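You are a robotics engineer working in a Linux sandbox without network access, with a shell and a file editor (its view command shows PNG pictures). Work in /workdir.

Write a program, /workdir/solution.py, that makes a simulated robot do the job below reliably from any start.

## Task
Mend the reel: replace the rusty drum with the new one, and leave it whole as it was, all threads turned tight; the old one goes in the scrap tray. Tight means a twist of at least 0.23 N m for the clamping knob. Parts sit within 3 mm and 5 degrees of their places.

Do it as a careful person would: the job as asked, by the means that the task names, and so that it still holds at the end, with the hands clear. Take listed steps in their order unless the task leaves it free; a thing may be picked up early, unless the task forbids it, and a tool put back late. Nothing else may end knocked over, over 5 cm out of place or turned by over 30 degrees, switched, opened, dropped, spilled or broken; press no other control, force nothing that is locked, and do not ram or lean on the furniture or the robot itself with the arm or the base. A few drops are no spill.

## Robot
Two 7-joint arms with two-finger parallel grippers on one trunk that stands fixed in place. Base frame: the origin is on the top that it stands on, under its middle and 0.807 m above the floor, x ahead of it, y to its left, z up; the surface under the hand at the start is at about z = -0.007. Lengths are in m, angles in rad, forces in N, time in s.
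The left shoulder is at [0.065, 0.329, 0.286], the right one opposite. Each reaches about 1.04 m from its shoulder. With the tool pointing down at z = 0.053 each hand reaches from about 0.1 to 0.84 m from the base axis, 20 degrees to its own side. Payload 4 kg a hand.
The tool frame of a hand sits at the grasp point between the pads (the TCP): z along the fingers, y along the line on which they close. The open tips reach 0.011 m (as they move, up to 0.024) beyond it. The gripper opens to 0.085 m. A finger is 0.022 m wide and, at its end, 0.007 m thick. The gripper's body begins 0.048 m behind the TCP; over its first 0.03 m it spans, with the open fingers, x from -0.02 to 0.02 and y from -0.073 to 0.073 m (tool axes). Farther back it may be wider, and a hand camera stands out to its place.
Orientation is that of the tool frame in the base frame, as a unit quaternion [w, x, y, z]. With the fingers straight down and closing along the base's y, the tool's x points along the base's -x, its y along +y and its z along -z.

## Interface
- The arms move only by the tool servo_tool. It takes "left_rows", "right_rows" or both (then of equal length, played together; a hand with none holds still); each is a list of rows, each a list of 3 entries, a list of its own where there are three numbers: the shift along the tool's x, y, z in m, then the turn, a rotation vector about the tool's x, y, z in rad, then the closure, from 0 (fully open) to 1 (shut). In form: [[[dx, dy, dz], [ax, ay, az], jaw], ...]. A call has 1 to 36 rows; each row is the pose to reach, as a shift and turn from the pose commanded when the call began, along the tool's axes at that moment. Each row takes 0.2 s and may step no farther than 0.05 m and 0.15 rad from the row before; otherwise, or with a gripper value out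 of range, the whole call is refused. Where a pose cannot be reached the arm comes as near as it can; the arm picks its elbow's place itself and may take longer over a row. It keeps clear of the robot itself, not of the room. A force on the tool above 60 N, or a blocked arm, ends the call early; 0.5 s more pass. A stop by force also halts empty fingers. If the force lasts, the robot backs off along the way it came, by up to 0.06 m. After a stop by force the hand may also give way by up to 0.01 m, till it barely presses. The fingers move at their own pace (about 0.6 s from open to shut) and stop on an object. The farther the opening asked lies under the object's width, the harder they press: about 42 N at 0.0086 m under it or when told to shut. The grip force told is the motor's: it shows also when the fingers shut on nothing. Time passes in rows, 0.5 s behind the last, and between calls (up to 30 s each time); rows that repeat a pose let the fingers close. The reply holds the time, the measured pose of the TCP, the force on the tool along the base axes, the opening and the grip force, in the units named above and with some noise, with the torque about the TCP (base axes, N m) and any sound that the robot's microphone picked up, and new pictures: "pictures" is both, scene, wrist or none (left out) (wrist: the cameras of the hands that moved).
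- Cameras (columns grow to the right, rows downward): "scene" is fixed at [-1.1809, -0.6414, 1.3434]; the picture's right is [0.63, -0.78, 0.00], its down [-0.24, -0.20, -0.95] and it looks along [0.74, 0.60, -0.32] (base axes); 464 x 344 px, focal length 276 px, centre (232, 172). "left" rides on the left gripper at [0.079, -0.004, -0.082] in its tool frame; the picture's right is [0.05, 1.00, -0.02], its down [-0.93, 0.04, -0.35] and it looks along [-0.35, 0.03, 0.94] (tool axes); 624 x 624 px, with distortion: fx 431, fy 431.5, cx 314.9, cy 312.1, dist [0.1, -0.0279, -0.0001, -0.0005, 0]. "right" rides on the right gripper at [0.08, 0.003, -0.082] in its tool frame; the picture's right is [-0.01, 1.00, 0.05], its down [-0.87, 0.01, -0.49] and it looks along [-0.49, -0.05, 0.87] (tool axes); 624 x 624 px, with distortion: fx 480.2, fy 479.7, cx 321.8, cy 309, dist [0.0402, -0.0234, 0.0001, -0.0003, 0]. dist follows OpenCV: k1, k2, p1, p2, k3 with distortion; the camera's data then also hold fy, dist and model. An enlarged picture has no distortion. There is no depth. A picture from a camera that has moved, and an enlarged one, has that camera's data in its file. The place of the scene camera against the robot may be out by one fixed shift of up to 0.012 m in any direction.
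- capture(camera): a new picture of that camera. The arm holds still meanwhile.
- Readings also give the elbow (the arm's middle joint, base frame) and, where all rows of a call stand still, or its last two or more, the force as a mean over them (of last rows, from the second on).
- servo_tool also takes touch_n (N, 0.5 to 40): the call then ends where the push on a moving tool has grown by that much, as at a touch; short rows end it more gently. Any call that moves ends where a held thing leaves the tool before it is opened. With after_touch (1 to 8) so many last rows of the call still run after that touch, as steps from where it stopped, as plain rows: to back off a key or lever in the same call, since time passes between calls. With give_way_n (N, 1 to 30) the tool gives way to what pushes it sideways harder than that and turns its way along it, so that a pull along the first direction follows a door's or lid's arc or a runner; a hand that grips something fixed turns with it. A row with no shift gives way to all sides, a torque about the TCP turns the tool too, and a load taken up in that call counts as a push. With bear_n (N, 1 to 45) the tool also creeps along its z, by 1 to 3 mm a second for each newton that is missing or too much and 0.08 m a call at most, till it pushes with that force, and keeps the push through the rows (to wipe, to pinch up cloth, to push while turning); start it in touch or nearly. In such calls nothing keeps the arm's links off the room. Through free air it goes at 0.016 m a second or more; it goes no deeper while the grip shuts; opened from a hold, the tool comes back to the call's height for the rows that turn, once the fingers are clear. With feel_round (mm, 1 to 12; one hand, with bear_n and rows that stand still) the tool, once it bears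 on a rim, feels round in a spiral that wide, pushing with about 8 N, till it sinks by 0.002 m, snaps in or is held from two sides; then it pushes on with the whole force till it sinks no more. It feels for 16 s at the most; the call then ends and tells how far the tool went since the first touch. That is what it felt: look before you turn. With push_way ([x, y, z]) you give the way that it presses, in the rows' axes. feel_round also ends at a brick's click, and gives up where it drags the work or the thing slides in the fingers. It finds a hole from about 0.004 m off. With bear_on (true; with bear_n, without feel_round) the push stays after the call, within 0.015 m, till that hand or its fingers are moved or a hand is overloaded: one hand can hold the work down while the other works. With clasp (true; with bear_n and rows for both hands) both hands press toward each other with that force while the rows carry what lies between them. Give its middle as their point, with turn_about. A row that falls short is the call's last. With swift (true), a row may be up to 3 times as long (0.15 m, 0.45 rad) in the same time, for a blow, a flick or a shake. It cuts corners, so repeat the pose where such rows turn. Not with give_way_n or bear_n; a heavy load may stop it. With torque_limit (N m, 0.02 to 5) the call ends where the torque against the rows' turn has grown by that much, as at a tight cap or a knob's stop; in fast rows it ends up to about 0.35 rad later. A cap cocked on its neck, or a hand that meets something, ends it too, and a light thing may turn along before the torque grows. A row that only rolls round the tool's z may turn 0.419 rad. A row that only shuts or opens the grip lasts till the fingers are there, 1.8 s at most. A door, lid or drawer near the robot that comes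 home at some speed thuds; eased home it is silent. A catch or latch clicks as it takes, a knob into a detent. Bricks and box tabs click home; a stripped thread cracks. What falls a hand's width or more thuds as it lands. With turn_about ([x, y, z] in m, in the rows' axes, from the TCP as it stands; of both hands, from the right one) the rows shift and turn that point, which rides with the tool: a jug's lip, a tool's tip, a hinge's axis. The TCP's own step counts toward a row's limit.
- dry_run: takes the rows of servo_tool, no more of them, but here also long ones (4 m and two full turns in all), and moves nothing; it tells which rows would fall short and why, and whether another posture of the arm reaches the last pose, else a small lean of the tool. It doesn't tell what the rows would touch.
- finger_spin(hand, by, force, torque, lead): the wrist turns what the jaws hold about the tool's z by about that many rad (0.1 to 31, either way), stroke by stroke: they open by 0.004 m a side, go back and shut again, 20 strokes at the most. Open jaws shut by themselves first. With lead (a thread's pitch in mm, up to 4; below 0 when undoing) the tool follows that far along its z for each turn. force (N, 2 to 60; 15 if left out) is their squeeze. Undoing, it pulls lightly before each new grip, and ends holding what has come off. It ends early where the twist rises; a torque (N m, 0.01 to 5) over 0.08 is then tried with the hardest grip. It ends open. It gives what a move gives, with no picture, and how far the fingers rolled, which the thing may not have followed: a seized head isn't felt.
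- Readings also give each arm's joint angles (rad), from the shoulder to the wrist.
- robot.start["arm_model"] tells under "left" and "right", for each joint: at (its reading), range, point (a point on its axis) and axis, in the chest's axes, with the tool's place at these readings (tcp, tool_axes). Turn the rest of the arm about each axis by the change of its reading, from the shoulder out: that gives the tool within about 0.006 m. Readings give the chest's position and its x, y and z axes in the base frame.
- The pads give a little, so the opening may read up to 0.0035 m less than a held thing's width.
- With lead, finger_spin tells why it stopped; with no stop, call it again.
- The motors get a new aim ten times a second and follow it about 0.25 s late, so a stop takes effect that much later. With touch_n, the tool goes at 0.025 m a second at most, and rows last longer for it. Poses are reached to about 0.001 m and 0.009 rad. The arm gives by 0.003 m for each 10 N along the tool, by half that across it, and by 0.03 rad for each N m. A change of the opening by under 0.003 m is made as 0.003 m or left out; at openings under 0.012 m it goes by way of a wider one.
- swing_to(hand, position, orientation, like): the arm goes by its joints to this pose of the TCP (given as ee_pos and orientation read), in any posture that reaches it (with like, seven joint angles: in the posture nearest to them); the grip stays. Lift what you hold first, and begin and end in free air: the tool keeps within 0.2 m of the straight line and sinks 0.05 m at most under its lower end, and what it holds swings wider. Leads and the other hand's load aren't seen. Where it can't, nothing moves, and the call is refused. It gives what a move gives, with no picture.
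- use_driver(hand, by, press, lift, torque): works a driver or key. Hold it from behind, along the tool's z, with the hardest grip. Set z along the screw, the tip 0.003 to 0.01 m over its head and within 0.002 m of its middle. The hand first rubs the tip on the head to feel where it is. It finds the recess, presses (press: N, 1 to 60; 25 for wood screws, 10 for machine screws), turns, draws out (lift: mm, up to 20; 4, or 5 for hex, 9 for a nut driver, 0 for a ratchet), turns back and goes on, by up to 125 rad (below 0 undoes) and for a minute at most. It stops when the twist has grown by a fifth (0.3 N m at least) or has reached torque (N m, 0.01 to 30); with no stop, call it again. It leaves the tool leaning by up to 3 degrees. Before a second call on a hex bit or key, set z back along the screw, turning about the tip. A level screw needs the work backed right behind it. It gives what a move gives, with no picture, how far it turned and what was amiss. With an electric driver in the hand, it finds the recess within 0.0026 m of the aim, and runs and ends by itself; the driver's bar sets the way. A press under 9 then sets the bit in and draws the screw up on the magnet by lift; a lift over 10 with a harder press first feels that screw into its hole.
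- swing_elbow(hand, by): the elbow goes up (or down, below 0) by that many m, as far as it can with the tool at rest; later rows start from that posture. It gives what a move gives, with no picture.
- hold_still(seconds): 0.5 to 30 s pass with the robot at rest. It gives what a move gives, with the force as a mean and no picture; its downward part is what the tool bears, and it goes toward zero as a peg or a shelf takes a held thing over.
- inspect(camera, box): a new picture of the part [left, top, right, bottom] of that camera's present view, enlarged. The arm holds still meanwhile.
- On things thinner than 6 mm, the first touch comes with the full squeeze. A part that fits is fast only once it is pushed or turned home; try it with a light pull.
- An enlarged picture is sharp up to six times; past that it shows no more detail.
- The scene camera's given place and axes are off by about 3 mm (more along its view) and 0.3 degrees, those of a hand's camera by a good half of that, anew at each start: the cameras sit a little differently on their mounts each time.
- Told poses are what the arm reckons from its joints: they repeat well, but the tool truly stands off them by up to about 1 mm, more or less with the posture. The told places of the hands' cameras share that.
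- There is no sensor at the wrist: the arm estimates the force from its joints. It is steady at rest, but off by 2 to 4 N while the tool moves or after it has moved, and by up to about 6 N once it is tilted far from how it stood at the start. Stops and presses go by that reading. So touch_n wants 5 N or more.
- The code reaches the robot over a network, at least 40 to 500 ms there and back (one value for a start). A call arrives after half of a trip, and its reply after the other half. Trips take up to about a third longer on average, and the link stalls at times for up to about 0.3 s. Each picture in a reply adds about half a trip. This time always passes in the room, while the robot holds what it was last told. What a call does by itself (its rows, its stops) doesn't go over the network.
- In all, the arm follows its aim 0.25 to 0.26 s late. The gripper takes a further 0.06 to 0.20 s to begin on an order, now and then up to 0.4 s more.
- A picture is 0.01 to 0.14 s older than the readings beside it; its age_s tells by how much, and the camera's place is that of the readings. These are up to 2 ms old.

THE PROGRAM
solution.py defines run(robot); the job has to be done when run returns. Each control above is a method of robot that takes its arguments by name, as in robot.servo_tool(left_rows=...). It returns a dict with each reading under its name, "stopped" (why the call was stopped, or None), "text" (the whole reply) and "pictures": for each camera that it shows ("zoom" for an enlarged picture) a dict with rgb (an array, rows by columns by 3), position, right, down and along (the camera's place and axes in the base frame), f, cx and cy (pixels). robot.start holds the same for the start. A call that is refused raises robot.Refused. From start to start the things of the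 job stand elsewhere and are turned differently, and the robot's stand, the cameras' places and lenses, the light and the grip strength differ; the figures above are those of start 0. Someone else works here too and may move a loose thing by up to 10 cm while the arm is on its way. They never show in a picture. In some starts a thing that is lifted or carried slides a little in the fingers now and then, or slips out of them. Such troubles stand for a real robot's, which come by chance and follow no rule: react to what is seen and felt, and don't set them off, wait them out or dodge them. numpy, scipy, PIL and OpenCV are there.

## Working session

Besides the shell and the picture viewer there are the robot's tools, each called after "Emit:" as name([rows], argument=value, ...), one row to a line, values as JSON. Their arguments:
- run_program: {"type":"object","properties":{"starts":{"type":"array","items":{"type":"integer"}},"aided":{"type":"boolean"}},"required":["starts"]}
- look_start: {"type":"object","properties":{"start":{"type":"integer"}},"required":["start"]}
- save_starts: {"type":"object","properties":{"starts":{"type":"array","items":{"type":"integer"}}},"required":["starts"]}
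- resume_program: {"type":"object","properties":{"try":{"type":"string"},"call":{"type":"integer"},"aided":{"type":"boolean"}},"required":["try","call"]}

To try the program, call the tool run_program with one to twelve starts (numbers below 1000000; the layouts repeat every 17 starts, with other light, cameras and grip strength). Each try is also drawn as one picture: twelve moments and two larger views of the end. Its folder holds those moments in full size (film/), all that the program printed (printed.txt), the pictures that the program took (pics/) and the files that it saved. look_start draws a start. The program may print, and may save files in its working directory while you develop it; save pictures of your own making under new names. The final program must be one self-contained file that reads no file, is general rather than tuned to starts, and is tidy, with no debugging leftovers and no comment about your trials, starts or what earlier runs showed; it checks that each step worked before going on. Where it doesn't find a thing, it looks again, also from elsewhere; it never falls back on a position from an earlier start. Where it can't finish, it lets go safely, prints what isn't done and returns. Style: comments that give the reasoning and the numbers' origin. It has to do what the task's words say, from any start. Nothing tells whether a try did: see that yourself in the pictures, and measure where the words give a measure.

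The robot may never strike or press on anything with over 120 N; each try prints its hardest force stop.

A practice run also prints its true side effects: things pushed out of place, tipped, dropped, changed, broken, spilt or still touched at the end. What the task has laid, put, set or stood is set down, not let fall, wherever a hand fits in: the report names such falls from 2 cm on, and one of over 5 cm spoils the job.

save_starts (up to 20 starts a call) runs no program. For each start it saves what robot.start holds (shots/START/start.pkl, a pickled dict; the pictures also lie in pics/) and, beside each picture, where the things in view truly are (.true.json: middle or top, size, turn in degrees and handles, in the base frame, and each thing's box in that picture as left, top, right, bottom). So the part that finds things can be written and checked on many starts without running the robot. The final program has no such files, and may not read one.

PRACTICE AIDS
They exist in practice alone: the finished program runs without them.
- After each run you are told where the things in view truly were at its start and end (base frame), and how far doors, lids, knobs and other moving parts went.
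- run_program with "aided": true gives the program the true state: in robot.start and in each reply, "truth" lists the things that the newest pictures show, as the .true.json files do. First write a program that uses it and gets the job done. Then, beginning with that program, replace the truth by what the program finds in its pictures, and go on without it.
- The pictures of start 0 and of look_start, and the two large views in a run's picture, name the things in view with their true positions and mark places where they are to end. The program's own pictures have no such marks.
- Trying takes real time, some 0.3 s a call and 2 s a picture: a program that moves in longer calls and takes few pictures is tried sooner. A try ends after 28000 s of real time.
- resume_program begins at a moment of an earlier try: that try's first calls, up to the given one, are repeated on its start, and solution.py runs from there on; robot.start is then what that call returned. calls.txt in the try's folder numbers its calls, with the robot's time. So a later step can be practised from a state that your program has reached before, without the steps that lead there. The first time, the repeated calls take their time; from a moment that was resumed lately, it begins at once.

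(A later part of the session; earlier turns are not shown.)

Emit:
run_program(starts=[99,112,101,98,105,103,97,102], aided=true)

```text
start 99: the program ran to its end; ended at 1341 s after 534 calls; force stops 0; side effects: none; picture: runs/039_start99/film.png
truly, at the start (base frame, m): reel frame middle [0.23, 0.354, 0.027], turned -80.0 degrees; strap spool middle [0.23, 0.354, 0.027], turned -80.0 degrees; side plate middle [0.23, 0.354, 0.046], turned -80.0 degrees; reel scrap top [0.285, 0.554, -0.005], turned -104.0 degrees; reel parts board middle [0.23, 0.031, 0.0], turned -58.0 degrees; postage label printer print button middle [0.529, -0.133, 0.085], slid to -0.0 (shut 0.0, open 0.002); reel leaflet middle [0.607, 0.253, 0.259], turned -90.0 degrees; punch lever middle [0.617, 0.697, 0.269], turned to -0.0 degrees (shut 0.0, open 60.0); label roll lid middle [0.606, -0.108, 0.088], turned to -0.0 degrees (shut 0.0, open 100.0); leaflet riser middle [0.588, 0.253, 0.058], turned -90.0 degrees; postage label printer middle [0.56, -0.107, 0.037], turned -92.0 degrees; scrap tray middle [0.285, 0.554, 0.005], turned -104.0 degrees; punch pins middle [0.628, 0.697, 0.065], slid to -0.0 (shut 0.0, open 0.015); punch waste drawer middle [0.524, 0.7, 0.003], slid to 0.0 (shut 0.0, open 0.116); heavy hole punch middle [0.56, 0.699, 0.041], turned -92.0 degrees
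truly, at the end (base frame, m): reel frame middle [0.26, 0.333, 0.027], turned -77.0 degrees; strap spool middle [0.395, 0.132, 0.008], turned -91.0 degrees; side plate middle [0.404, 0.252, 0.01], turned -151.0 degrees; rusty drum middle [0.26, 0.333, 0.003], turned -77.0 degrees; reel scrap top [0.285, 0.554, -0.005], turned -104.0 degrees; calculator minus key middle [0.194, -0.553, 0.008], slid to -0.0 (shut 0.0, open 0.002); calculator times key middle [0.223, -0.552, 0.011], slid to -0.0 (shut 0.0, open 0.002); calculator plus key middle [0.165, -0.554, 0.005], slid to -0.0 (shut 0.0, open 0.002); calculator three key middle [0.193, -0.523, 0.008], slid to -0.0 (shut 0.0, open 0.002); calculator six key middle [0.222, -0.522, 0.011], slid to -0.0 (shut 0.0, open 0.002); calculator equals key middle [0.164, -0.524, 0.005], slid to -0.0 (shut 0.0, open 0.002); calculator divide key middle [0.252, -0.551, 0.014], slid to -0.0 (shut 0.0, open 0.002); calculator nine key middle [0.251, -0.521, 0.014], slid to -0.0 (shut 0.0, open 0.002); calculator two key middle [0.192, -0.493, 0.008], slid to -0.0 (shut 0.0, open 0.002); calculator five key middle [0.221, -0.492, 0.011], slid to -0.0 (shut 0.0, open 0.002); calculator zero key middle [0.163, -0.495, 0.005], slid to -0.0 (shut 0.0, open 0.002)
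truly, parts that move: postage label printer print button slides from 0 (shut) to 2 (open) mm: -0 at the start, -0 to -0 on the way, -0 at the end; punch lever turns from 0 (shut) to 60 (open) degrees: -0 at the start, -0 to -0 on the way, -0 at the end; label roll lid turns from 0 (shut) to 100 (open) degrees: -0 at the start, -0 to -0 on the way, -0 at the end; punch pins slides from 0 (shut) to 15 (open) mm: -0 at the start, -0 to -0 on the way, -0 at the end; punch waste drawer slides from 0 (shut) to 116 (open) mm: 0 at the start, 0 to 0 on the way, 0 at the end; calculator eight key slides from 0 (shut) to 2 (open) mm: -0 at the start, -0 to -0 on the way, -0 at the end; calculator nine key slides from 0 (shut) to 2 (open) mm: -0 at the start, -0 to -0 on the way, -0 at the end; postal scale tare button slides from 0 (shut) to 2 (open) mm: -0 at the start, -0 to -0 on the way, -0 at the end
SHIFTED True [233.  355.9] [264.7 374.3 -16.3] [269.1 376.5 -17.4] [np.float64(-1.42), np.float64(-0.85)]
the frame was not where it had been; trying again
the frame was not where it had been; trying again
the frame was not where it had been; trying again
the frame was not where it had been; trying again
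the frame was not where it had been; trying again
the frame was not where it had been; trying again
the frame was not where it had been; trying again
the frame was not where it had been; trying again
the frame was not where it had been; trying again
the frame was not where it had been; trying again
the frame was not where it had been; trying again
the frame was not where it had been; trying again
Giving up, as the rusty drum could not be brought to the tray. Not done: put the rusty drum in the scrap tray; put the new drum on; put the spool back; put the side plate back; put the knob back and tighten it.
calls 534 pictures 163

start 112: the program ran to its end; ended at 1472 s after 607 calls; force stops 0; side effects: none; picture: runs/039_start112/film.png
truly, at the start (base frame, m): reel frame middle [0.308, 0.295, 0.027], turned -118.0 degrees; new drum middle [0.345, 0.146, 0.007], turned 0.0 degrees; strap spool middle [0.308, 0.295, 0.028], turned -118.0 degrees; side plate middle [0.308, 0.295, 0.046], turned -118.0 degrees; clamping knob middle [0.308, 0.295, 0.058], turned 68.0 degrees; reel leaflet middle [0.545, 0.29, 0.258], turned -85.0 degrees; postage label printer print button middle [0.562, -0.098, 0.087], slid to -0.0 (shut 0.0, open 0.002); reel parts board middle [0.302, 0.033, 0.0], turned -89.0 degrees; label roll lid middle [0.638, -0.062, 0.091], turned to -0.0 degrees (shut 0.0, open 100.0); leaflet riser middle [0.526, 0.288, 0.058], turned -85.0 degrees; postage label printer middle [0.591, -0.067, 0.038], turned -84.0 degrees; scrap tray middle [0.182, 0.502, 0.005], turned -63.0 degrees; punch waste drawer middle [0.451, 0.728, 0.002], slid to 0.0 (shut 0.0, open 0.112); heavy hole punch middle [0.485, 0.732, 0.039], turned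 -84.0 degrees; postage label printer plug middle [0.752, -0.131, 0.16], turned -84.0 degrees
truly, at the end (base frame, m): reel frame middle [0.314, 0.378, 0.027], turned -108.0 degrees; strap spool middle [0.314, 0.379, 0.028], turned -100.0 degrees; side plate middle [0.315, 0.378, 0.046], turned -108.0 degrees; clamping knob middle [0.314, 0.378, 0.057], turned -173.0 degrees; small blue t-shirt middle [0.103, -0.519, 0.025], its own corners (two of the hem, then the upper outer ends) [[0.024, -0.535, -0.008], [0.094, -0.516, -0.008], [0.161, -0.611, -0.008], [0.041, -0.449, -0.008]], the middle of its top edge [0.192, -0.534, -0.001], 19% lying open; calculator plus key middle [0.258, -0.562, 0.005], slid to -0.0 (shut 0.0, open 0.002); calculator equals key middle [0.253, -0.533, 0.005], slid to -0.0 (shut 0.0, open 0.002); scrap tray middle [0.182, 0.502, 0.005], turned -63.0 degrees; calculator zero key middle [0.248, -0.503, 0.005], slid to -0.0 (shut 0.0, open 0.002); calculator minus key middle [0.287, -0.557, 0.008], slid to -0.0 (shut 0.0, open 0.002); calculator three key middle [0.281, -0.528, 0.008], slid to -0.0 (shut 0.0, open 0.002); calculator clear key middle [0.243, -0.474, 0.005], slid to -0.0 (shut 0.0, open 0.002); calculator two key middle [0.276, -0.498, 0.008], slid to -0.0 (shut 0.0, open 0.002); calculator times key middle [0.315, -0.553, 0.011], slid to -0.0 (shut 0.0, open 0.002); calculator six key middle [0.31, -0.523, 0.011], slid to -0.0 (shut 0.0, open 0.002); calculator one key middle [0.271, -0.469, 0.008], slid to -0.0 (shut 0.0, open 0.002)
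truly, parts that move: postage label printer print button slides from 0 (shut) to 2 (open) mm: -0 at the start, -0 to -0 on the way, -0 at the end; label roll lid turns from 0 (shut) to 100 (open) degrees: -0 at the start, -0 to -0 on the way, -0 at the end; punch waste drawer slides from 0 (shut) to 112 (open) mm: 0 at the start, 0 to 0 on the way, 0 at the end; postal scale tare button slides from 0 (shut) to 2 (open) mm: -0 at the start, -0 to -0 on the way, -0 at the end; calculator seven key slides from 0 (shut) to 2 (open) mm: -0 at the start, -0 to -0 on the way, -0 at the end; calculator four key slides from 0 (shut) to 2 (open) mm: -0 at the start, -0 to -0 on the way, -0 at the end; calculator one key slides from 0 (shut) to 2 (open) mm: -0 at the start, -0 to -0 on the way, -0 at the end; calculator eight key slides from 0 (shut) to 2 (open) mm: -0 at the start, -0 to -0 on the way, -0 at the end
SHIFTED True [308.  292.2] [311.  370.9 -11.3] [312.2 369.5 -10.1] [np.float64(0.25), np.float64(-1.17)]
the knob takes the reel along; trying again
the part slipped out of the fingers; trying again
the part slipped out of the fingers; trying again
the knob was not where it had been; trying again
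The reel is mended.
calls 607 pictures 75

start 101: the program ran to its end; ended at 1183 s after 461 calls; force stops 0; side effects: none; picture: runs/039_start101/film.png
truly, at the start (base frame, m): reel frame middle [0.253, 0.221, 0.026], turned -92.0 degrees; new drum middle [0.315, 0.038, 0.008], turned 115.0 degrees; strap spool middle [0.253, 0.221, 0.027], turned -92.0 degrees; side plate middle [0.253, 0.221, 0.045], turned -92.0 degrees; reel scrap top [0.272, 0.441, -0.004], turned -97.0 degrees; punch lever middle [0.633, 0.639, 0.261], turned to -0.0 degrees (shut 0.0, open 60.0); reel leaflet middle [0.569, 0.171, 0.26], turned -96.0 degrees; punch waste drawer middle [0.544, 0.645, 0.004], slid to 0.0 (shut 0.0, open 0.112); punch pins middle [0.643, 0.639, 0.064], slid to -0.0 (shut 0.0, open 0.014); heavy hole punch middle [0.578, 0.643, 0.041], turned -94.0 degrees; scrap tray middle [0.272, 0.441, 0.006], turned -97.0 degrees; leaflet riser middle [0.55, 0.173, 0.06], turned -96.0 degrees; postage label printer print button middle [0.52, -0.188, 0.088], slid to -0.0 (shut 0.0, open 0.002); reel parts board middle [0.299, -0.035, 0.001], turned -96.0 degrees; label roll lid middle [0.6, -0.165, 0.092], turned to -0.0 degrees (shut 0.0, open 100.0); postage label printer middle [0.553, -0.162, 0.04], turned -94.0 degrees
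truly, at the end (base frame, m): reel frame middle [0.173, 0.222, 0.026], turned -92.0 degrees; strap spool middle [0.173, 0.222, 0.027], turned -92.0 degrees; side plate middle [0.173, 0.222, 0.045], turned -92.0 degrees; reel scrap top [0.272, 0.441, -0.004], turned -97.0 degrees; calculator six key middle [0.202, -0.567, 0.013], slid to -0.0 (shut 0.0, open 0.002); calculator three key middle [0.173, -0.567, 0.01], slid to -0.0 (shut 0.0, open 0.002); calculator times key middle [0.202, -0.597, 0.013], slid to -0.0 (shut 0.0, open 0.002); calculator five key middle [0.202, -0.537, 0.013], slid to -0.0 (shut 0.0, open 0.002); calculator nine key middle [0.231, -0.567, 0.016], slid to -0.0 (shut 0.0, open 0.002); calculator minus key middle [0.173, -0.597, 0.01], slid to -0.0 (shut 0.0, open 0.002); calculator two key middle [0.173, -0.537, 0.01], slid to -0.0 (shut 0.0, open 0.002); calculator divide key middle [0.231, -0.597, 0.016], slid to -0.0 (shut 0.0, open 0.002); calculator eight key middle [0.231, -0.537, 0.016], slid to -0.0 (shut 0.0, open 0.002); calculator equals key middle [0.144, -0.567, 0.007], slid to -0.0 (shut 0.0, open 0.002); calculator plus key middle [0.144, -0.597, 0.007], slid to -0.0 (shut 0.0, open 0.002); calculator zero key middle [0.144, -0.537, 0.007], slid to -0.0 (shut 0.0, open 0.002)
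truly, parts that move: punch lever turns from 0 (shut) to 60 (open) degrees: -0 at the start, -0 to -0 on the way, -0 at the end; punch waste drawer slides from 0 (shut) to 112 (open) mm: 0 at the start, 0 to 0 on the way, 0 at the end; punch pins slides from 0 (shut) to 14 (open) mm: -0 at the start, -0 to -0 on the way, -0 at the end; postage label printer print button slides from 0 (shut) to 2 (open) mm: -0 at the start, -0 to -0 on the way, -0 at the end; label roll lid turns from 0 (shut) to 100 (open) degrees: -0 at the start, -0 to -0 on the way, -0 at the end; postal scale tare button slides from 0 (shut) to 2 (open) mm: -0 at the start, -0 to -0 on the way, -0 at the end; calculator seven key slides from 0 (shut) to 2 (open) mm: -0 at the start, -0 to -0 on the way, -0 at the end; calculator eight key slides from 0 (shut) to 2 (open) mm: -0 at the start, -0 to -0 on the way, -0 at the end
SHIFTED True [254.6 219.7] [168.8 224.4 -14.4] [173.  220.5 -15.1] [np.float64(-3.64), np.float64(-0.4)]
the frame was not where it had been; trying again
the frame was not where it had been; trying again
the frame was not where it had been; trying again
the frame was not where it had been; trying again
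the frame was not where it had been; trying again
the frame was not where it had been; trying again
the frame was not where it had been; trying again
the frame was not where it had been; trying again
the frame was not where it had been; trying again
the frame was not where it had been; trying again
the frame was not where it had been; trying again
the frame was not where it had been; trying again
Giving up, as the knob could not be brought to the bench. Not done: take the knob off; take the side plate off; take the spool off; put the rusty drum in the scrap tray; put the new drum on; put the spool back; put the side plate back; put the knob back and tighten it.
calls 461 pictures 192

start 98: the program ran to its end; ended at 1061 s after 224 calls; force stops 0; side effects: pressed on bench with the arm or base; picture: runs/039_start98/film.png
truly, at the start (base frame, m): reel frame middle [0.287, 0.272, 0.027], turned -135.0 degrees; new drum middle [0.267, -0.011, 0.008], turned 144.0 degrees; strap spool middle [0.287, 0.272, 0.028], turned -135.0 degrees; side plate middle [0.287, 0.272, 0.046], turned -135.0 degrees; punch lever middle [0.693, 0.637, 0.274], turned to -0.0 degrees (shut 0.0, open 60.0); reel parts board middle [0.276, -0.059, 0.001], turned -89.0 degrees; reel leaflet middle [0.61, 0.191, 0.26], turned -103.0 degrees; postage label printer print button middle [0.546, -0.184, 0.087], slid to -0.0 (shut 0.0, open 0.002); leaflet riser middle [0.592, 0.195, 0.06], turned -103.0 degrees; punch waste drawer middle [0.599, 0.646, 0.005], slid to 0.0 (shut 0.0, open 0.117); punch pins middle [0.703, 0.636, 0.068], slid to -0.0 (shut 0.0, open 0.015); heavy hole punch middle [0.635, 0.643, 0.044], turned -96.0 degrees; label roll lid middle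 [0.625, -0.165, 0.09], turned to -0.0 degrees (shut 0.0, open 100.0); postage label printer middle [0.579, -0.161, 0.039], turned -96.0 degrees; scrap tray middle [0.271, 0.496, 0.007], turned -91.0 degrees; postage label printer plug middle [0.724, -0.256, 0.162], turned -96.0 degrees
truly, at the end (base frame, m): reel frame middle [0.331, 0.324, 0.027], turned -135.0 degrees; new drum middle [0.267, -0.011, 0.008], turned 144.0 degrees; strap spool middle [0.331, 0.323, 0.028], turned -135.0 degrees; side plate middle [0.331, 0.323, 0.046], turned -135.0 degrees; clamping knob middle [0.331, 0.324, 0.056], turned -4.0 degrees; calculator minus key middle [0.183, -0.58, 0.01], slid to -0.0 (shut 0.0, open 0.002); calculator times key middle [0.212, -0.581, 0.013], slid to -0.0 (shut 0.0, open 0.002); calculator three key middle [0.184, -0.55, 0.01], slid to -0.0 (shut 0.0, open 0.002); calculator six key middle [0.213, -0.551, 0.013], slid to -0.0 (shut 0.0, open 0.002); calculator plus key middle [0.154, -0.58, 0.007], slid to -0.0 (shut 0.0, open 0.002); calculator divide key middle [0.241, -0.582, 0.016], slid to -0.0 (shut 0.0, open 0.002); calculator equals key middle [0.155, -0.55, 0.007], slid to -0.0 (shut 0.0, open 0.002); calculator nine key middle [0.242, -0.552, 0.016], slid to -0.0 (shut 0.0, open 0.002); calculator two key middle [0.185, -0.52, 0.01], slid to -0.0 (shut 0.0, open 0.002); calculator five key middle [0.214, -0.521, 0.013], slid to -0.0 (shut 0.0, open 0.002); calculator zero key middle [0.156, -0.52, 0.007], slid to -0.0 (shut 0.0, open 0.002)
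truly, parts that move: punch lever turns from 0 (shut) to 60 (open) degrees: -0 at the start, -0 to -0 on the way, -0 at the end; postage label printer print button slides from 0 (shut) to 2 (open) mm: -0 at the start, -0 to -0 on the way, -0 at the end; punch waste drawer slides from 0 (shut) to 117 (open) mm: 0 at the start, 0 to 0 on the way, 0 at the end; punch pins slides from 0 (shut) to 15 (open) mm: -0 at the start, -0 to -0 on the way, -0 at the end; label roll lid turns from 0 (shut) to 100 (open) degrees: -0 at the start, -0 to -0 on the way, -0 at the end; top left bench drawer slides from 0 (shut) to 450 (open) mm: 0 at the start, 0 to 0 on the way, 0 at the end; postal scale tare button slides from 0 (shut) to 2 (open) mm: -0 at the start, -0 to -0 on the way, -0 at the end; calculator eight key slides from 0 (shut) to 2 (open) mm: -0 at the start, -0 to -0 on the way, -0 at the end
ow the measured one']
the right arm was stopped: stopped in row 27 (right hand): the arm was blocked (upper arm on something outside); the commanded pose is now the measured one; trying again
  [201] ['the right upper arm leant on something, up to 65 N', 'stopped in row 27 (right hand): the arm was blocked (upper arm on something outside); the commanded pose is now the measured one']
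the right arm was stopped: stopped in row 27 (right hand): the arm was blocked (upper arm on something outside); the commanded pose is now the measured one; trying again
  [206] ['the right upper arm leant on something, up to 69 N', 'stopped in row 27 (right hand): the arm was blocked (upper arm on something outside); the commanded pose is now the measured one']
the right arm was stopped: stopped in row 27 (right hand): the arm was blocked (upper arm on something outside); the commanded pose is now the measured one; trying again
  [211] ['the right upper arm leant on something, up to 104 N', 'stopped in row 27 (right hand): the arm was blocked (upper arm on something outside); the commanded pose is now the measured one']
  [212] ['the right upper arm leant on something, up to 11 N']
the right arm was stopped: stopped in row 27 (right hand): the arm was blocked (upper arm on something outside); the commanded pose is now the measured one; trying again
  [216] ['the right upper arm leant on something, up to 112 N', 'stopped in row 27 (right hand): the arm was blocked (upper arm on something outside); the commanded pose is now the measured one']
  [217] ['the right upper arm leant on something, up to 50 N']
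the right arm was stopped: stopped in row 27 (right hand): the arm was blocked (upper arm on something outside); the commanded pose is now the measured one; trying again
  [221] ['the right upper arm leant on something, up to 70 N', 'stopped in row 27 (right hand): the arm was blocked (upper arm on something outside); the commanded pose is now the measured one']
  [222] ['the right upper arm leant on something, up to 18 N']
the right arm was stopped: stopped in row 27 (right hand): the arm was blocked (upper arm on something outside); the commanded pose is now the measured one; trying again
Giving up, as the knob could not be brought to the bench. Not done: take the knob off; take the side plate off; take the spool off; put the rusty drum in the scrap tray; put the new drum on; put the spool back; put the side plate back; put the knob back and tighten it.
calls 224 pictures 32

start 105: the program ran to its end; ended at 1280 s after 492 calls; force stops 0; side effects: none; picture: runs/039_start105/film.png
truly, at the start (base frame, m): reel frame middle [0.393, 0.246, 0.03], turned -98.0 degrees; new drum middle [0.245, -0.011, 0.011], turned 14.0 degrees; strap spool middle [0.393, 0.246, 0.031], turned -98.0 degrees; side plate middle [0.393, 0.246, 0.049], turned -98.0 degrees; reel scrap top [0.326, 0.498, 0.0], turned -97.0 degrees; punch lever middle [0.67, 0.654, 0.275], turned to -0.0 degrees (shut 0.0, open 60.0); reel parts board middle [0.261, -0.043, 0.004], turned -94.0 degrees; postage label printer print button middle [0.542, -0.17, 0.088], slid to -0.0 (shut 0.0, open 0.002); reel leaflet middle [0.602, 0.219, 0.263], turned -93.0 degrees; scrap tray middle [0.326, 0.498, 0.01], turned -97.0 degrees; punch waste drawer middle [0.577, 0.661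, 0.007], slid to 0.0 (shut 0.0, open 0.117); leaflet riser middle [0.583, 0.22, 0.063], turned -93.0 degrees; label roll lid middle [0.619, -0.15, 0.092], turned to -0.0 degrees (shut 0.0, open 100.0); punch pins middle [0.68, 0.653, 0.07], slid to -0.0 (shut 0.0, open 0.015); heavy hole punch middle [0.613, 0.658, 0.046], turned -95.0 degrees; postage label printer middle [0.574, -0.146, 0.041], turned -95.0 degrees
truly, at the end (base frame, m): reel frame middle [0.391, 0.279, 0.03], turned -103.0 degrees; strap spool middle [0.391, 0.279, 0.031], turned -102.0 degrees; side plate middle [0.391, 0.278, 0.049], turned -103.0 degrees; clamping knob middle [0.391, 0.279, 0.059], turned -164.0 degrees; rusty drum middle [0.326, 0.494, 0.007], turned 69.0 degrees; reel scrap top [0.326, 0.498, 0.0], turned -97.0 degrees; calculator minus key middle [0.187, -0.575, 0.013], slid to -0.0 (shut 0.0, open 0.002); calculator times key middle [0.216, -0.575, 0.015], slid to -0.0 (shut 0.0, open 0.002); calculator three key middle [0.188, -0.545, 0.013], slid to -0.0 (shut 0.0, open 0.002); calculator six key middle [0.217, -0.545, 0.015], slid to -0.0 (shut 0.0, open 0.002); calculator plus key middle [0.158, -0.574, 0.01], slid to -0.0 (shut 0.0, open 0.002); calculator equals key middle [0.159, -0.544, 0.01], slid to -0.0 (shut 0.0, open 0.002); calculator divide key middle [0.245, -0.575, 0.018], slid to -0.0 (shut 0.0, open 0.002); calculator nine key middle [0.246, -0.545, 0.018], slid to -0.0 (shut 0.0, open 0.002); calculator two key middle [0.188, -0.515, 0.013], slid to -0.0 (shut 0.0, open 0.002); calculator five key middle [0.217, -0.515, 0.015], slid to -0.0 (shut 0.0, open 0.002)
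truly, parts that move: punch lever turns from 0 (shut) to 60 (open) degrees: -0 at the start, -0 to -0 on the way, -0 at the end; postage label printer print button slides from 0 (shut) to 2 (open) mm: -0 at the start, -0 to -0 on the way, -0 at the end; punch waste drawer slides from 0 (shut) to 117 (open) mm: 0 at the start, 0 to 0 on the way, 0 at the end; label roll lid turns from 0 (shut) to 100 (open) degrees: -0 at the start, -0 to -0 on the way, -0 at the end; punch pins slides from 0 (shut) to 15 (open) mm: -0 at the start, -0 to -0 on the way, -0 at the end; top left bench drawer slides from 0 (shut) to 450 (open) mm: 0 at the start, 0 to 0 on the way, 0 at the end; postal scale tare button slides from 0 (shut) to 2 (open) mm: -0 at the start, -0 to -0 on the way, -0 at the end; calculator seven key slides from 0 (shut) to 2 (open) mm: -0 at the start, -0 to -0 on the way, -0 at the end
SHIFTED True [393.3 245.1] [392.8 286.2  -4.3] [393.6 285.8  -4. ] [np.float64(0.3), np.float64(0.47)]
the new drum stopped 2 mm over its place; trying again
The reel is mended.
calls 492 pictures 72

start 103: the program ran to its end; ended at 1131 s after 439 calls; force stops 0; side effects: none; picture: runs/039_start103/film.png
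truly, at the start (base frame, m): reel frame middle [0.217, -0.054, 0.034], turned -111.0 degrees; new drum middle [0.355, -0.241, 0.015], turned 124.0 degrees; strap spool middle [0.217, -0.054, 0.035], turned -111.0 degrees; side plate middle [0.217, -0.054, 0.053], turned -111.0 degrees; reel scrap top [0.281, 0.229, 0.004], turned -90.0 degrees; postage label printer print button middle [0.596, -0.39, 0.091], slid to -0.0 (shut 0.0, open 0.002); label roll lid middle [0.67, -0.362, 0.094], turned to -0.0 degrees (shut 0.0, open 100.0); reel parts board middle [0.345, -0.311, 0.008], turned -106.0 degrees; postage label printer middle [0.625, -0.363, 0.044], turned -88.0 degrees; reel leaflet middle [0.633, -0.023, 0.267], turned -87.0 degrees; postage label printer plug middle [0.781, -0.439, 0.169], turned -88.0 degrees; scrap tray middle [0.281, 0.229, 0.014], turned -90.0 degrees; leaflet riser middle [0.615, -0.025, 0.067], turned -87.0 degrees; postage label printer cord middle [0.755, -0.426, 0.05]; postal scale middle [0.609, -0.589, 0.023], turned -88.0 degrees; punch lever middle [0.635, 0.442, 0.283], turned to -0.0 degrees (shut 0.0, open 60.0)
truly, at the end (base frame, m): reel frame middle [0.173, -0.119, 0.034], turned -110.0 degrees; strap spool middle [0.173, -0.119, 0.035], turned -109.0 degrees; side plate middle [0.173, -0.119, 0.053], turned -111.0 degrees; clamping knob middle [0.173, -0.119, 0.063], turned 134.0 degrees; rusty drum middle [0.278, 0.23, 0.011], turned 179.0 degrees; reel scrap top [0.281, 0.229, 0.004], turned -90.0 degrees; receipt pad middle [0.282, -0.603, 0.002], turned -85.0 degrees; small blue t-shirt middle [0.106, -0.78, 0.034], its own corners (two of the hem, then the upper outer ends) [[0.027, -0.79, 0.001], [0.097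, -0.776, 0.001], [0.158, -0.876, 0.001], [0.049, -0.705, 0.001]], the middle of its top edge [0.194, -0.801, 0.008], 19% lying open; calculator clear key middle [0.249, -0.744, 0.014], slid to -0.0 (shut 0.0, open 0.002); calculator one key middle [0.278, -0.741, 0.017], slid to -0.0 (shut 0.0, open 0.002); calculator four key middle [0.307, -0.738, 0.019], slid to -0.0 (shut 0.0, open 0.002); calculator zero key middle [0.252, -0.774, 0.014], slid to -0.0 (shut 0.0, open 0.002); calculator seven key middle [0.335, -0.736, 0.022], slid to -0.0 (shut 0.0, open 0.002); calculator two key middle [0.281, -0.771, 0.017], slid to -0.0 (shut 0.0, open 0.002); calculator five key middle [0.309, -0.768, 0.019], slid to -0.0 (shut 0.0, open 0.002); calculator equals key middle [0.255, -0.804, 0.014], slid to -0.0 (shut 0.0, open 0.002)
truly, parts that move: postage label printer print button slides from 0 (shut) to 2 (open) mm: -0 at the start, -0 to -0 on the way, -0 at the end; label roll lid turns from 0 (shut) to 100 (open) degrees: -0 at the start, -0 to -0 on the way, -0 at the end; punch lever turns from 0 (shut) to 60 (open) degrees: -0 at the start, -0 to -0 on the way, -0 at the end; punch waste drawer slides from 0 (shut) to 118 (open) mm: 0 at the start, 0 to 0 on the way, 0 at the end; calculator seven key slides from 0 (shut) to 2 (open) mm: -0 at the start, -0 to -0 on the way, -0 at the end; calculator clear key slides from 0 (shut) to 2 (open) mm: -0 at the start, -0 to -0 on the way, -0 at the end; calculator one key slides from 0 (shut) to 2 (open) mm: -0 at the start, -0 to -0 on the way, -0 at the end; calculator four key slides from 0 (shut) to 2 (open) mm: -0 at the start, -0 to -0 on the way, -0 at the end
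SHIFTED True [216.7 -55.1] [ 177.4 -123.1   -2.2] [ 176.7 -124.3   -0.2] [np.float64(0.99), np.float64(-0.42)]
The reel is mended.
calls 439 pictures 66

start 97: the program ran to its end; ended at 937 s after 385 calls; force stops 0; side effects: none; picture: runs/039_start97/film.png
truly, at the start (base frame, m): reel frame middle [0.25, -0.054, 0.034], turned -55.0 degrees; new drum middle [0.25, -0.242, 0.015], turned -163.0 degrees; strap spool middle [0.25, -0.054, 0.035], turned -55.0 degrees; side plate middle [0.25, -0.054, 0.053], turned -55.0 degrees; clamping knob middle [0.25, -0.054, 0.064], turned -180.0 degrees; reel scrap top [0.239, 0.249, 0.004], turned -85.0 degrees; reel leaflet middle [0.552, -0.101, 0.267], turned -99.0 degrees; leaflet riser middle [0.534, -0.098, 0.067], turned -99.0 degrees; reel parts board middle [0.24, -0.32, 0.008], turned -105.0 degrees; punch lever middle [0.644, 0.327, 0.271], turned to -0.0 degrees (shut 0.0, open 60.0); scrap tray middle [0.239, 0.249, 0.015], turned -85.0 degrees; postage label printer print button middle [0.491, -0.492, 0.09], slid to -0.0 (shut 0.0, open 0.002); label roll lid middle [0.567, -0.475, 0.093], turned to -0.0 degrees (shut 0.0, open 100.0); postage label printer middle [0.523, -0.47, 0.044], turned -96.0 degrees
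truly, at the end (base frame, m): reel frame middle [0.25, -0.052, 0.034], turned -54.0 degrees; strap spool middle [0.25, -0.052, 0.035], turned -47.0 degrees; side plate middle [0.251, -0.052, 0.053], turned -54.0 degrees; clamping knob middle [0.25, -0.052, 0.063], turned -38.0 degrees; rusty drum middle [0.237, 0.25, 0.012], turned -23.0 degrees; reel scrap top [0.239, 0.249, 0.004], turned -85.0 degrees; receipt pad middle [0.15, -0.659, 0.002], turned -93.0 degrees; calculator seven key middle [0.184, -0.797, 0.023], slid to -0.0 (shut 0.0, open 0.002); calculator four key middle [0.155, -0.796, 0.02], slid to -0.0 (shut 0.0, open 0.002); calculator one key middle [0.126, -0.795, 0.017], slid to -0.0 (shut 0.0, open 0.002); calculator clear key middle [0.097, -0.794, 0.014], slid to -0.0 (shut 0.0, open 0.002); calculator eight key middle [0.182, -0.827, 0.023], slid to -0.0 (shut 0.0, open 0.002); calculator five key middle [0.153, -0.826, 0.02], slid to -0.0 (shut 0.0, open 0.002); postal scale tare button middle [0.365, -0.749, 0.027], slid to -0.0 (shut 0.0, open 0.002); calculator two key middle [0.125, -0.825, 0.017], slid to -0.0 (shut 0.0, open 0.002); calculator zero key middle [0.096, -0.824, 0.014], slid to -0.0 (shut 0.0, open 0.002)
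truly, parts that move: punch lever turns from 0 (shut) to 60 (open) degrees: -0 at the start, -0 to -0 on the way, -0 at the end; postage label printer print button slides from 0 (shut) to 2 (open) mm: -0 at the start, -0 to -0 on the way, -0 at the end; label roll lid turns from 0 (shut) to 100 (open) degrees: -0 at the start, -0 to -0 on the way, -0 at the end; punch waste drawer slides from 0 (shut) to 113 (open) mm: 0 at the start, 0 to 0 on the way, 0 at the end; postal scale tare button slides from 0 (shut) to 2 (open) mm: -0 at the start, -0 to -0 on the way, -0 at the end; calculator seven key slides from 0 (shut) to 2 (open) mm: -0 at the start, -0 to -0 on the way, -0 at the end; calculator four key slides from 0 (shut) to 2 (open) mm: -0 at the start, -0 to -0 on the way, -0 at the end; calculator one key slides from 0 (shut) to 2 (open) mm: -0 at the start, -0 to -0 on the way, -0 at the end
LEFT
The reel is mended.
calls 385 pictures 52

start 102: the program ran to its end; ended at 1062 s after 452 calls; force stops 0; side effects: none; picture: runs/039_start102/film.png
truly, at the start (base frame, m): reel frame middle [0.186, 0.057, 0.029], turned -72.0 degrees; new drum middle [0.205, -0.121, 0.009], turned 140.0 degrees; strap spool middle [0.186, 0.057, 0.03], turned -72.0 degrees; side plate middle [0.186, 0.057, 0.048], turned -72.0 degrees; reel scrap top [0.251, 0.337, -0.003], turned -113.0 degrees; reel leaflet middle [0.529, 0.031, 0.261], turned -90.0 degrees; leaflet riser middle [0.511, 0.031, 0.061], turned -90.0 degrees; punch lever middle [0.598, 0.463, 0.273], turned to -0.0 degrees (shut 0.0, open 60.0); scrap tray middle [0.251, 0.337, 0.008], turned -113.0 degrees; punch waste drawer middle [0.505, 0.464, 0.005], slid to 0.0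 (shut 0.0, open 0.117); punch pins middle [0.609, 0.463, 0.068], slid to -0.0 (shut 0.0, open 0.015); reel parts board middle [0.253, -0.233, 0.002], turned -89.0 degrees; heavy hole punch middle [0.541, 0.464, 0.044], turned -90.0 degrees
truly, at the end (base frame, m): reel frame middle [0.185, 0.058, 0.029], turned -69.0 degrees; strap spool middle [0.184, 0.058, 0.03], turned -75.0 degrees; side plate middle [0.185, 0.058, 0.048], turned -69.0 degrees; clamping knob middle [0.185, 0.058, 0.059], turned 134.0 degrees; rusty drum middle [0.252, 0.341, 0.005], turned 47.0 degrees; reel scrap top [0.251, 0.337, -0.003], turned -113.0 degrees; receipt pad middle [0.211, -0.57, -0.004], turned 93.0 degrees; calculator one key middle [0.202, -0.707, 0.01], slid to -0.0 (shut 0.0, open 0.002); calculator four key middle [0.231, -0.706, 0.013], slid to -0.0 (shut 0.0, open 0.002); calculator clear key middle [0.173, -0.709, 0.007], slid to -0.0 (shut 0.0, open 0.002); calculator seven key middle [0.259, -0.704, 0.016], slid to -0.0 (shut 0.0, open 0.002); calculator two key middle [0.204, -0.737, 0.01], slid to -0.0 (shut 0.0, open 0.002); calculator five key middle [0.232, -0.735, 0.013], slid to -0.0 (shut 0.0, open 0.002); calculator zero key middle [0.175, -0.739, 0.007], slid to -0.0 (shut 0.0, open 0.002); calculator eight key middle [0.261, -0.734, 0.016], slid to -0.0 (shut 0.0, open 0.002); small blue t-shirt middle [0.029, -0.74, 0.027], its own corners (two of the hem, then the upper outer ends) [[-0.051, -0.747, -0.005], [0.02, -0.736, -0.005], [0.077, -0.837, -0.006], [-0.025, -0.664, -0.006]], the middle of its top edge [0.116, -0.764, 0.001], 19% lying open
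truly, parts that move: punch lever turns from 0 (shut) to 60 (open) degrees: -0 at the start, -0 to -0 on the way, -0 at the end; punch waste drawer slides from 0 (shut) to 117 (open) mm: 0 at the start, 0 to 0 on the way, 0 at the end; punch pins slides from 0 (shut) to 15 (open) mm: -0 at the start, -0 to -0 on the way, -0 at the end; top left bench drawer slides from 0 (shut) to 450 (open) mm: 0 at the start, 0 to 0 on the way, 0 at the end; label roll lid turns from 0 (shut) to 100 (open) degrees: -0 at the start, -0 to -0 on the way, -0 at the end; postage label printer print button slides from 0 (shut) to 2 (open) mm: -0 at the start, -0 to -0 on the way, -0 at the end; postal scale tare button slides from 0 (shut) to 2 (open) mm: -0 at the start, -0 to -0 on the way, -0 at the end; calculator seven key slides from 0 (shut) to 2 (open) mm: -0 at the start, -0 to -0 on the way, -0 at the end
LEFT
the spool stopped 7 mm over its place; trying again
The reel is mended.
calls 452 pictures 58
```

```bash
cd /workdir; for r in 99 101 98; do echo "== $r"; grep -v stroke runs/039_start$r/dbg.txt | cut -c1-170 | awk '/PRINT the/ && !s {s=NR} {a[NR]=$0} END {for (i=s-12;i<=s+7;i++) if (i>0) print a[i]}'; done
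```

```text
== 99
[242 t=632]   comes_off True [2.3 1.5 0.1]
[243 t=634] picked spool 0.0283
[245 t=638]   fit spool ok 0.65 d [-0.4  0.3  0. ] dyaw 0.0 tilt 0.1 h 79.5 
[251 t=649]   touch [0.1 1.  7.7] [-0.3  0.6  0.1]
[252 t=650]   fit spool ok 0.69 d [-0.  -0.2  0. ] dyaw 0.0 tilt 0.0 h -0.3 
[255 t=655]   fit spool ok 0.81 d [-0.6 -0.7  0. ] dyaw 0.0 tilt 0.0 h -0.3 
[255 t=655] put spool bench True [396. 132.  -9.]
[255 t=655] PLAN rusty drum tray 2.97 left 3.14 tilt -0.5 1s
[260 t=674]   fit frame FAILED 0.70 d [0. 0. 0.] dyaw 0.0 tilt 0.0 h 0.0 
[260 t=674]   fit frame FAILED 0.70 d [0. 0. 0.] dyaw 0.0 tilt 0.0 h 0.0 
[268 t=687]   fit frame FAILED 0.70 d [0. 0. 0.] dyaw 0.0 tilt 0.0 h 0.0 
[280 t=718]   fit frame ok 0.48 d [2.6 2.7 0. ] dyaw 0.2 tilt 0.0 h 0.0 
[280 t=718] PRINT the frame was not where it had been; trying again
[280 t=718] PLAN rusty drum tray 2.97 left 3.14 tilt -0.5 1s
[283 t=731]   fit frame FAILED 0.48 d [0. 0. 0.] dyaw 0.0 tilt 0.0 h 0.0 
[283 t=731]   fit frame FAILED 0.48 d [0. 0. 0.] dyaw 0.0 tilt 0.0 h 0.0 
[291 t=744]   fit frame FAILED 0.48 d [0. 0. 0.] dyaw 0.0 tilt 0.0 h 0.0 
[303 t=775]   fit frame ok 0.51 d [0.2 0.7 0. ] dyaw 0.2 tilt 0.0 h 0.0 
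[303 t=775] PRINT the frame was not where it had been; trying again
[303 t=775] PLAN rusty drum tray 2.97 left 3.14 tilt -0.5 1s
== 101
[41 t=128]   fit frame ok 0.43 d [-8.   3.4  0. ] dyaw 0.1 tilt 0.0 h 0.0 TRUE err [-5.7  2.5 -7.3] tilt 0
[41 t=128]   fit knob ok 0.82 d [-0.  -0.7 -0.1] dyaw -0.3 tilt 0.0 h 57.6 TRUE err [-5.7  1.7 -4.7] tilt 0
[43 t=130]   fit frame ok 0.43 d [ 0.5 -0.1  0. ] dyaw 0.1 tilt 0.0 h 0.0 TRUE err [-5.2  2.4 -7.3] tilt 0
[43 t=130]   fit knob ok 0.81 d [ 0.2 -0.2  0.6] dyaw -0.0 tilt 0.0 h 58.2 TRUE err [-5.   1.4 -4.1] tilt 0
[73 t=192] found new drum True 0.81
[73 t=192] survey True 22s
[73 t=192] PRINT SHIFTED True [254.6 219.7] [168.8 224.4 -14.4] [173.  220.5 -15.1] [np.float64(-3.64), np.float64(-0.4)]
[76 t=227]   fit frame FAILED 0.00 d [0. 0. 0.] dyaw 0.0 tilt 0.0 h 0.0 TRUE err [ 0.  -1.5 -8.1] tilt 0
[76 t=227]   fit frame FAILED 0.00 d [0. 0. 0.] dyaw 0.0 tilt 0.0 h 0.0 TRUE err [ 0.  -1.5 -8.1] tilt 0
[82 t=236]   fit frame FAILED 0.00 d [0. 0. 0.] dyaw 0.0 tilt 0.0 h 0.0 TRUE err [ 0.  -1.5 -8.1] tilt 0
[94 t=268]   fit frame FAILED 0.00 d [0. 0. 0.] dyaw 0.0 tilt 0.0 h 0.0 TRUE err [ 0.  -1.5 -8.1] tilt 0
[105 t=291]   fit frame ok 0.70 d [ 0.1 -0.3  0. ] dyaw -0.1 tilt 0.0 h 0.0 TRUE err [ 0.1 -1.9 -8.1] tilt 0
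[105 t=291] PRINT the frame was not where it had been; trying again
[109 t=307]   fit frame FAILED 0.70 d [0. 0. 0.] dyaw 0.0 tilt 0.0 h 0.0 TRUE err [ 0.1 -1.9 -8.1] tilt 0
[109 t=307]   fit frame FAILED 0.70 d [0. 0. 0.] dyaw 0.0 tilt 0.0 h 0.0 TRUE err [ 0.1 -1.9 -8.1] tilt 0
[115 t=316]   fit frame FAILED 0.70 d [0. 0. 0.] dyaw 0.0 tilt 0.0 h 0.0 TRUE err [ 0.1 -1.9 -8.1] tilt 0
[127 t=349]   fit frame FAILED 0.70 d [0. 0. 0.] dyaw 0.0 tilt 0.0 h 0.0 TRUE err [ 0.1 -1.9 -8.1] tilt 0
[137 t=371]   fit frame ok 0.72 d [0.  0.2 0. ] dyaw -0.0 tilt 0.0 h 0.0 TRUE err [ 0.1 -1.7 -8.1] tilt 0
[137 t=371] PRINT the frame was not where it had been; trying again
[140 t=387]   fit frame FAILED 0.72 d [0. 0. 0.] dyaw 0.0 tilt 0.0 h 0.0 TRUE err [ 0.1 -1.7 -8.1] tilt 0
== 98
[78 t=240] found new drum True 0.84
[78 t=240] survey True 24s
[78 t=240] PRINT SHIFTED True [286.5 271.1] [329.2 323.3  -7.2] [329.8 320.5  -9.3] [np.float64(0.83), np.float64(0.36)]
[84 t=275]   fit knob ok 0.75 d [ 0.  -0.   0.4] dyaw 19.6 tilt 0.0 h 55.3 TRUE err [-1.1 -1.7 -1.9] tilt 0
[89 t=290]   fit knob ok 0.74 d [-0.2  0.2 -0. ] dyaw -0.9 tilt 0.0 h 55.2 TRUE err [-0.7  1.  -1.9] tilt 0
[89 t=290]   fit knob ok 0.80 d [ 0. -0. -0.] dyaw 0.7 tilt 0.0 h 55.2 TRUE err [-0.9 -0.3 -2.6] tilt 0
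[92 t=298]   touch [-0.2  1.  14.3] [-0.2 -0.5  0.9]
[93 t=299]   touch [ 0.6  0.2 14.1] [-0.7 -0.2  1.1]
[94 t=301] calibrated left [-1.5 -1.2 -2.1 -1.9  6.2  3.5] [-1.4 -1.6  0.3  1.9 -1.8 -0.2] top -7.4 scale 0.986
[94 t=301] PLAN knob bench 3.69 left 5.50 tilt 0 0s
[96 t=310] turning [-0.08, -0.82, 0.4, 0.93, 1.96] 16s
[105 t=346]   fit frame ok 0.58 d [ 0.6 -1.9  0. ] dyaw -0.0 tilt 0.0 h 0.0 TRUE err [-0.1 -1.4 -1. ] tilt 0
[119 t=381] PRINT the fingers did not come down on the frame's base; trying again
[119 t=381] PLAN knob bench 3.69 left 5.50 tilt 0 0s
[119 t=381] turning [-0.06, -0.62, 0.44, 0.85, 1.98] 14s
[128 t=413]   fit frame ok 0.58 d [ 0.7 -0.1  0. ] dyaw 0.7 tilt 0.0 h 0.0 TRUE err [ 0.6 -1.5 -1. ] tilt 0
[142 t=445] PRINT the fingers did not come down on the frame's base; trying again
[142 t=445] PLAN knob bench 3.69 left 5.50 tilt 0 0s
[142 t=445] turning [-0.09, -0.37, 0.44, 0.85, 1.69] 15s
[151 t=478]   fit frame ok 0.57 d [-0.2  1.1  0. ] dyaw -0.9 tilt 0.0 h 0.0 TRUE err [-0.6 -1.4 -1. ] tilt 0
```

```bash
cd /workdir; cat /tmp/l.py; grep -c leant runs/039_start98/printed.txt; grep -o "up to [0-9]* N" runs/039_start98/printed.txt | tr '\n' ' '; grep -h "calibrated" runs/039_*/dbg.txt | cut -c1-150
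```

```text
import sys; sys.path.insert(0,'/workdir/dev')
from vdev import *
run,lo,hi=sys.argv[1],int(sys.argv[2]),int(sys.argv[3]); L=pickle.load(open(f'/workdir/runs/{run}/log.pkl','rb'))
for r in L:
    if lo<=r['call'][0]<=hi:
        h=r['call'][2].get('hand') or ('left' if 'left_rows' in r['call'][2] else 'right'); a=Arm(FakeRobot(r),h)
        print(r['call'][0],r['call'][1][:5],h[0],len(r['call'][2].get(h+'_rows',[])),a.pos.round(3),'z',a.rot[:,2].round(2),'el',np.round(r[h+'_elbow'],2),a.joints.round(2))
12
up to 88 N up to 17 N up to 68 N up to 69 N up to 65 N up to 69 N up to 104 N up to 11 N up to 112 N up to 50 N up to 70 N up to 18 N [41 t=135] calibrated left [-0.4  1.6 -2.8 -0.9 -1.6  0.1] [-1.6 -0.8  3.8 -2.3  1.6 -1.2] top -7.2 scale 1.028
[88 t=266] calibrated left [ 0.1 -0.6 -0.9 -2.3  1.1 -1.6] [-0.6  0.2  0.   1.9 -0.6 -0.6] top -0.3 scale 0.991
[78 t=251] calibrated right [-0.7 -0.1  0.4  1.8 -0.4  1.5] [-0.7 -0.2  3.7  1.4  3.   4.6] top -4.7 scale 0.992
[94 t=276] calibrated left [-0.2 -1.7 -2.5  0.2  1.   0.7] [0. 0. 0. 0. 0. 0.] top -9.2 scale 1.034
[41 t=130] calibrated left [-1.3  0.2 -1.6 -1.5  2.4 -7.3] [ 2.8 -1.   2.6 -2.2 -7.5 -1.4] top -0.1 scale 0.992
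[94 t=301] calibrated left [-1.5 -1.2 -2.1 -1.9  6.2  3.5] [-1.4 -1.6  0.3  1.9 -1.8 -0.2] top -7.4 scale 0.986
[91 t=269] calibrated right [0. 0. 0. 0. 0. 0.] [-0.5 -1.1  0.3  2.  -2.2  1.8] top -8.9 scale 1.024
```

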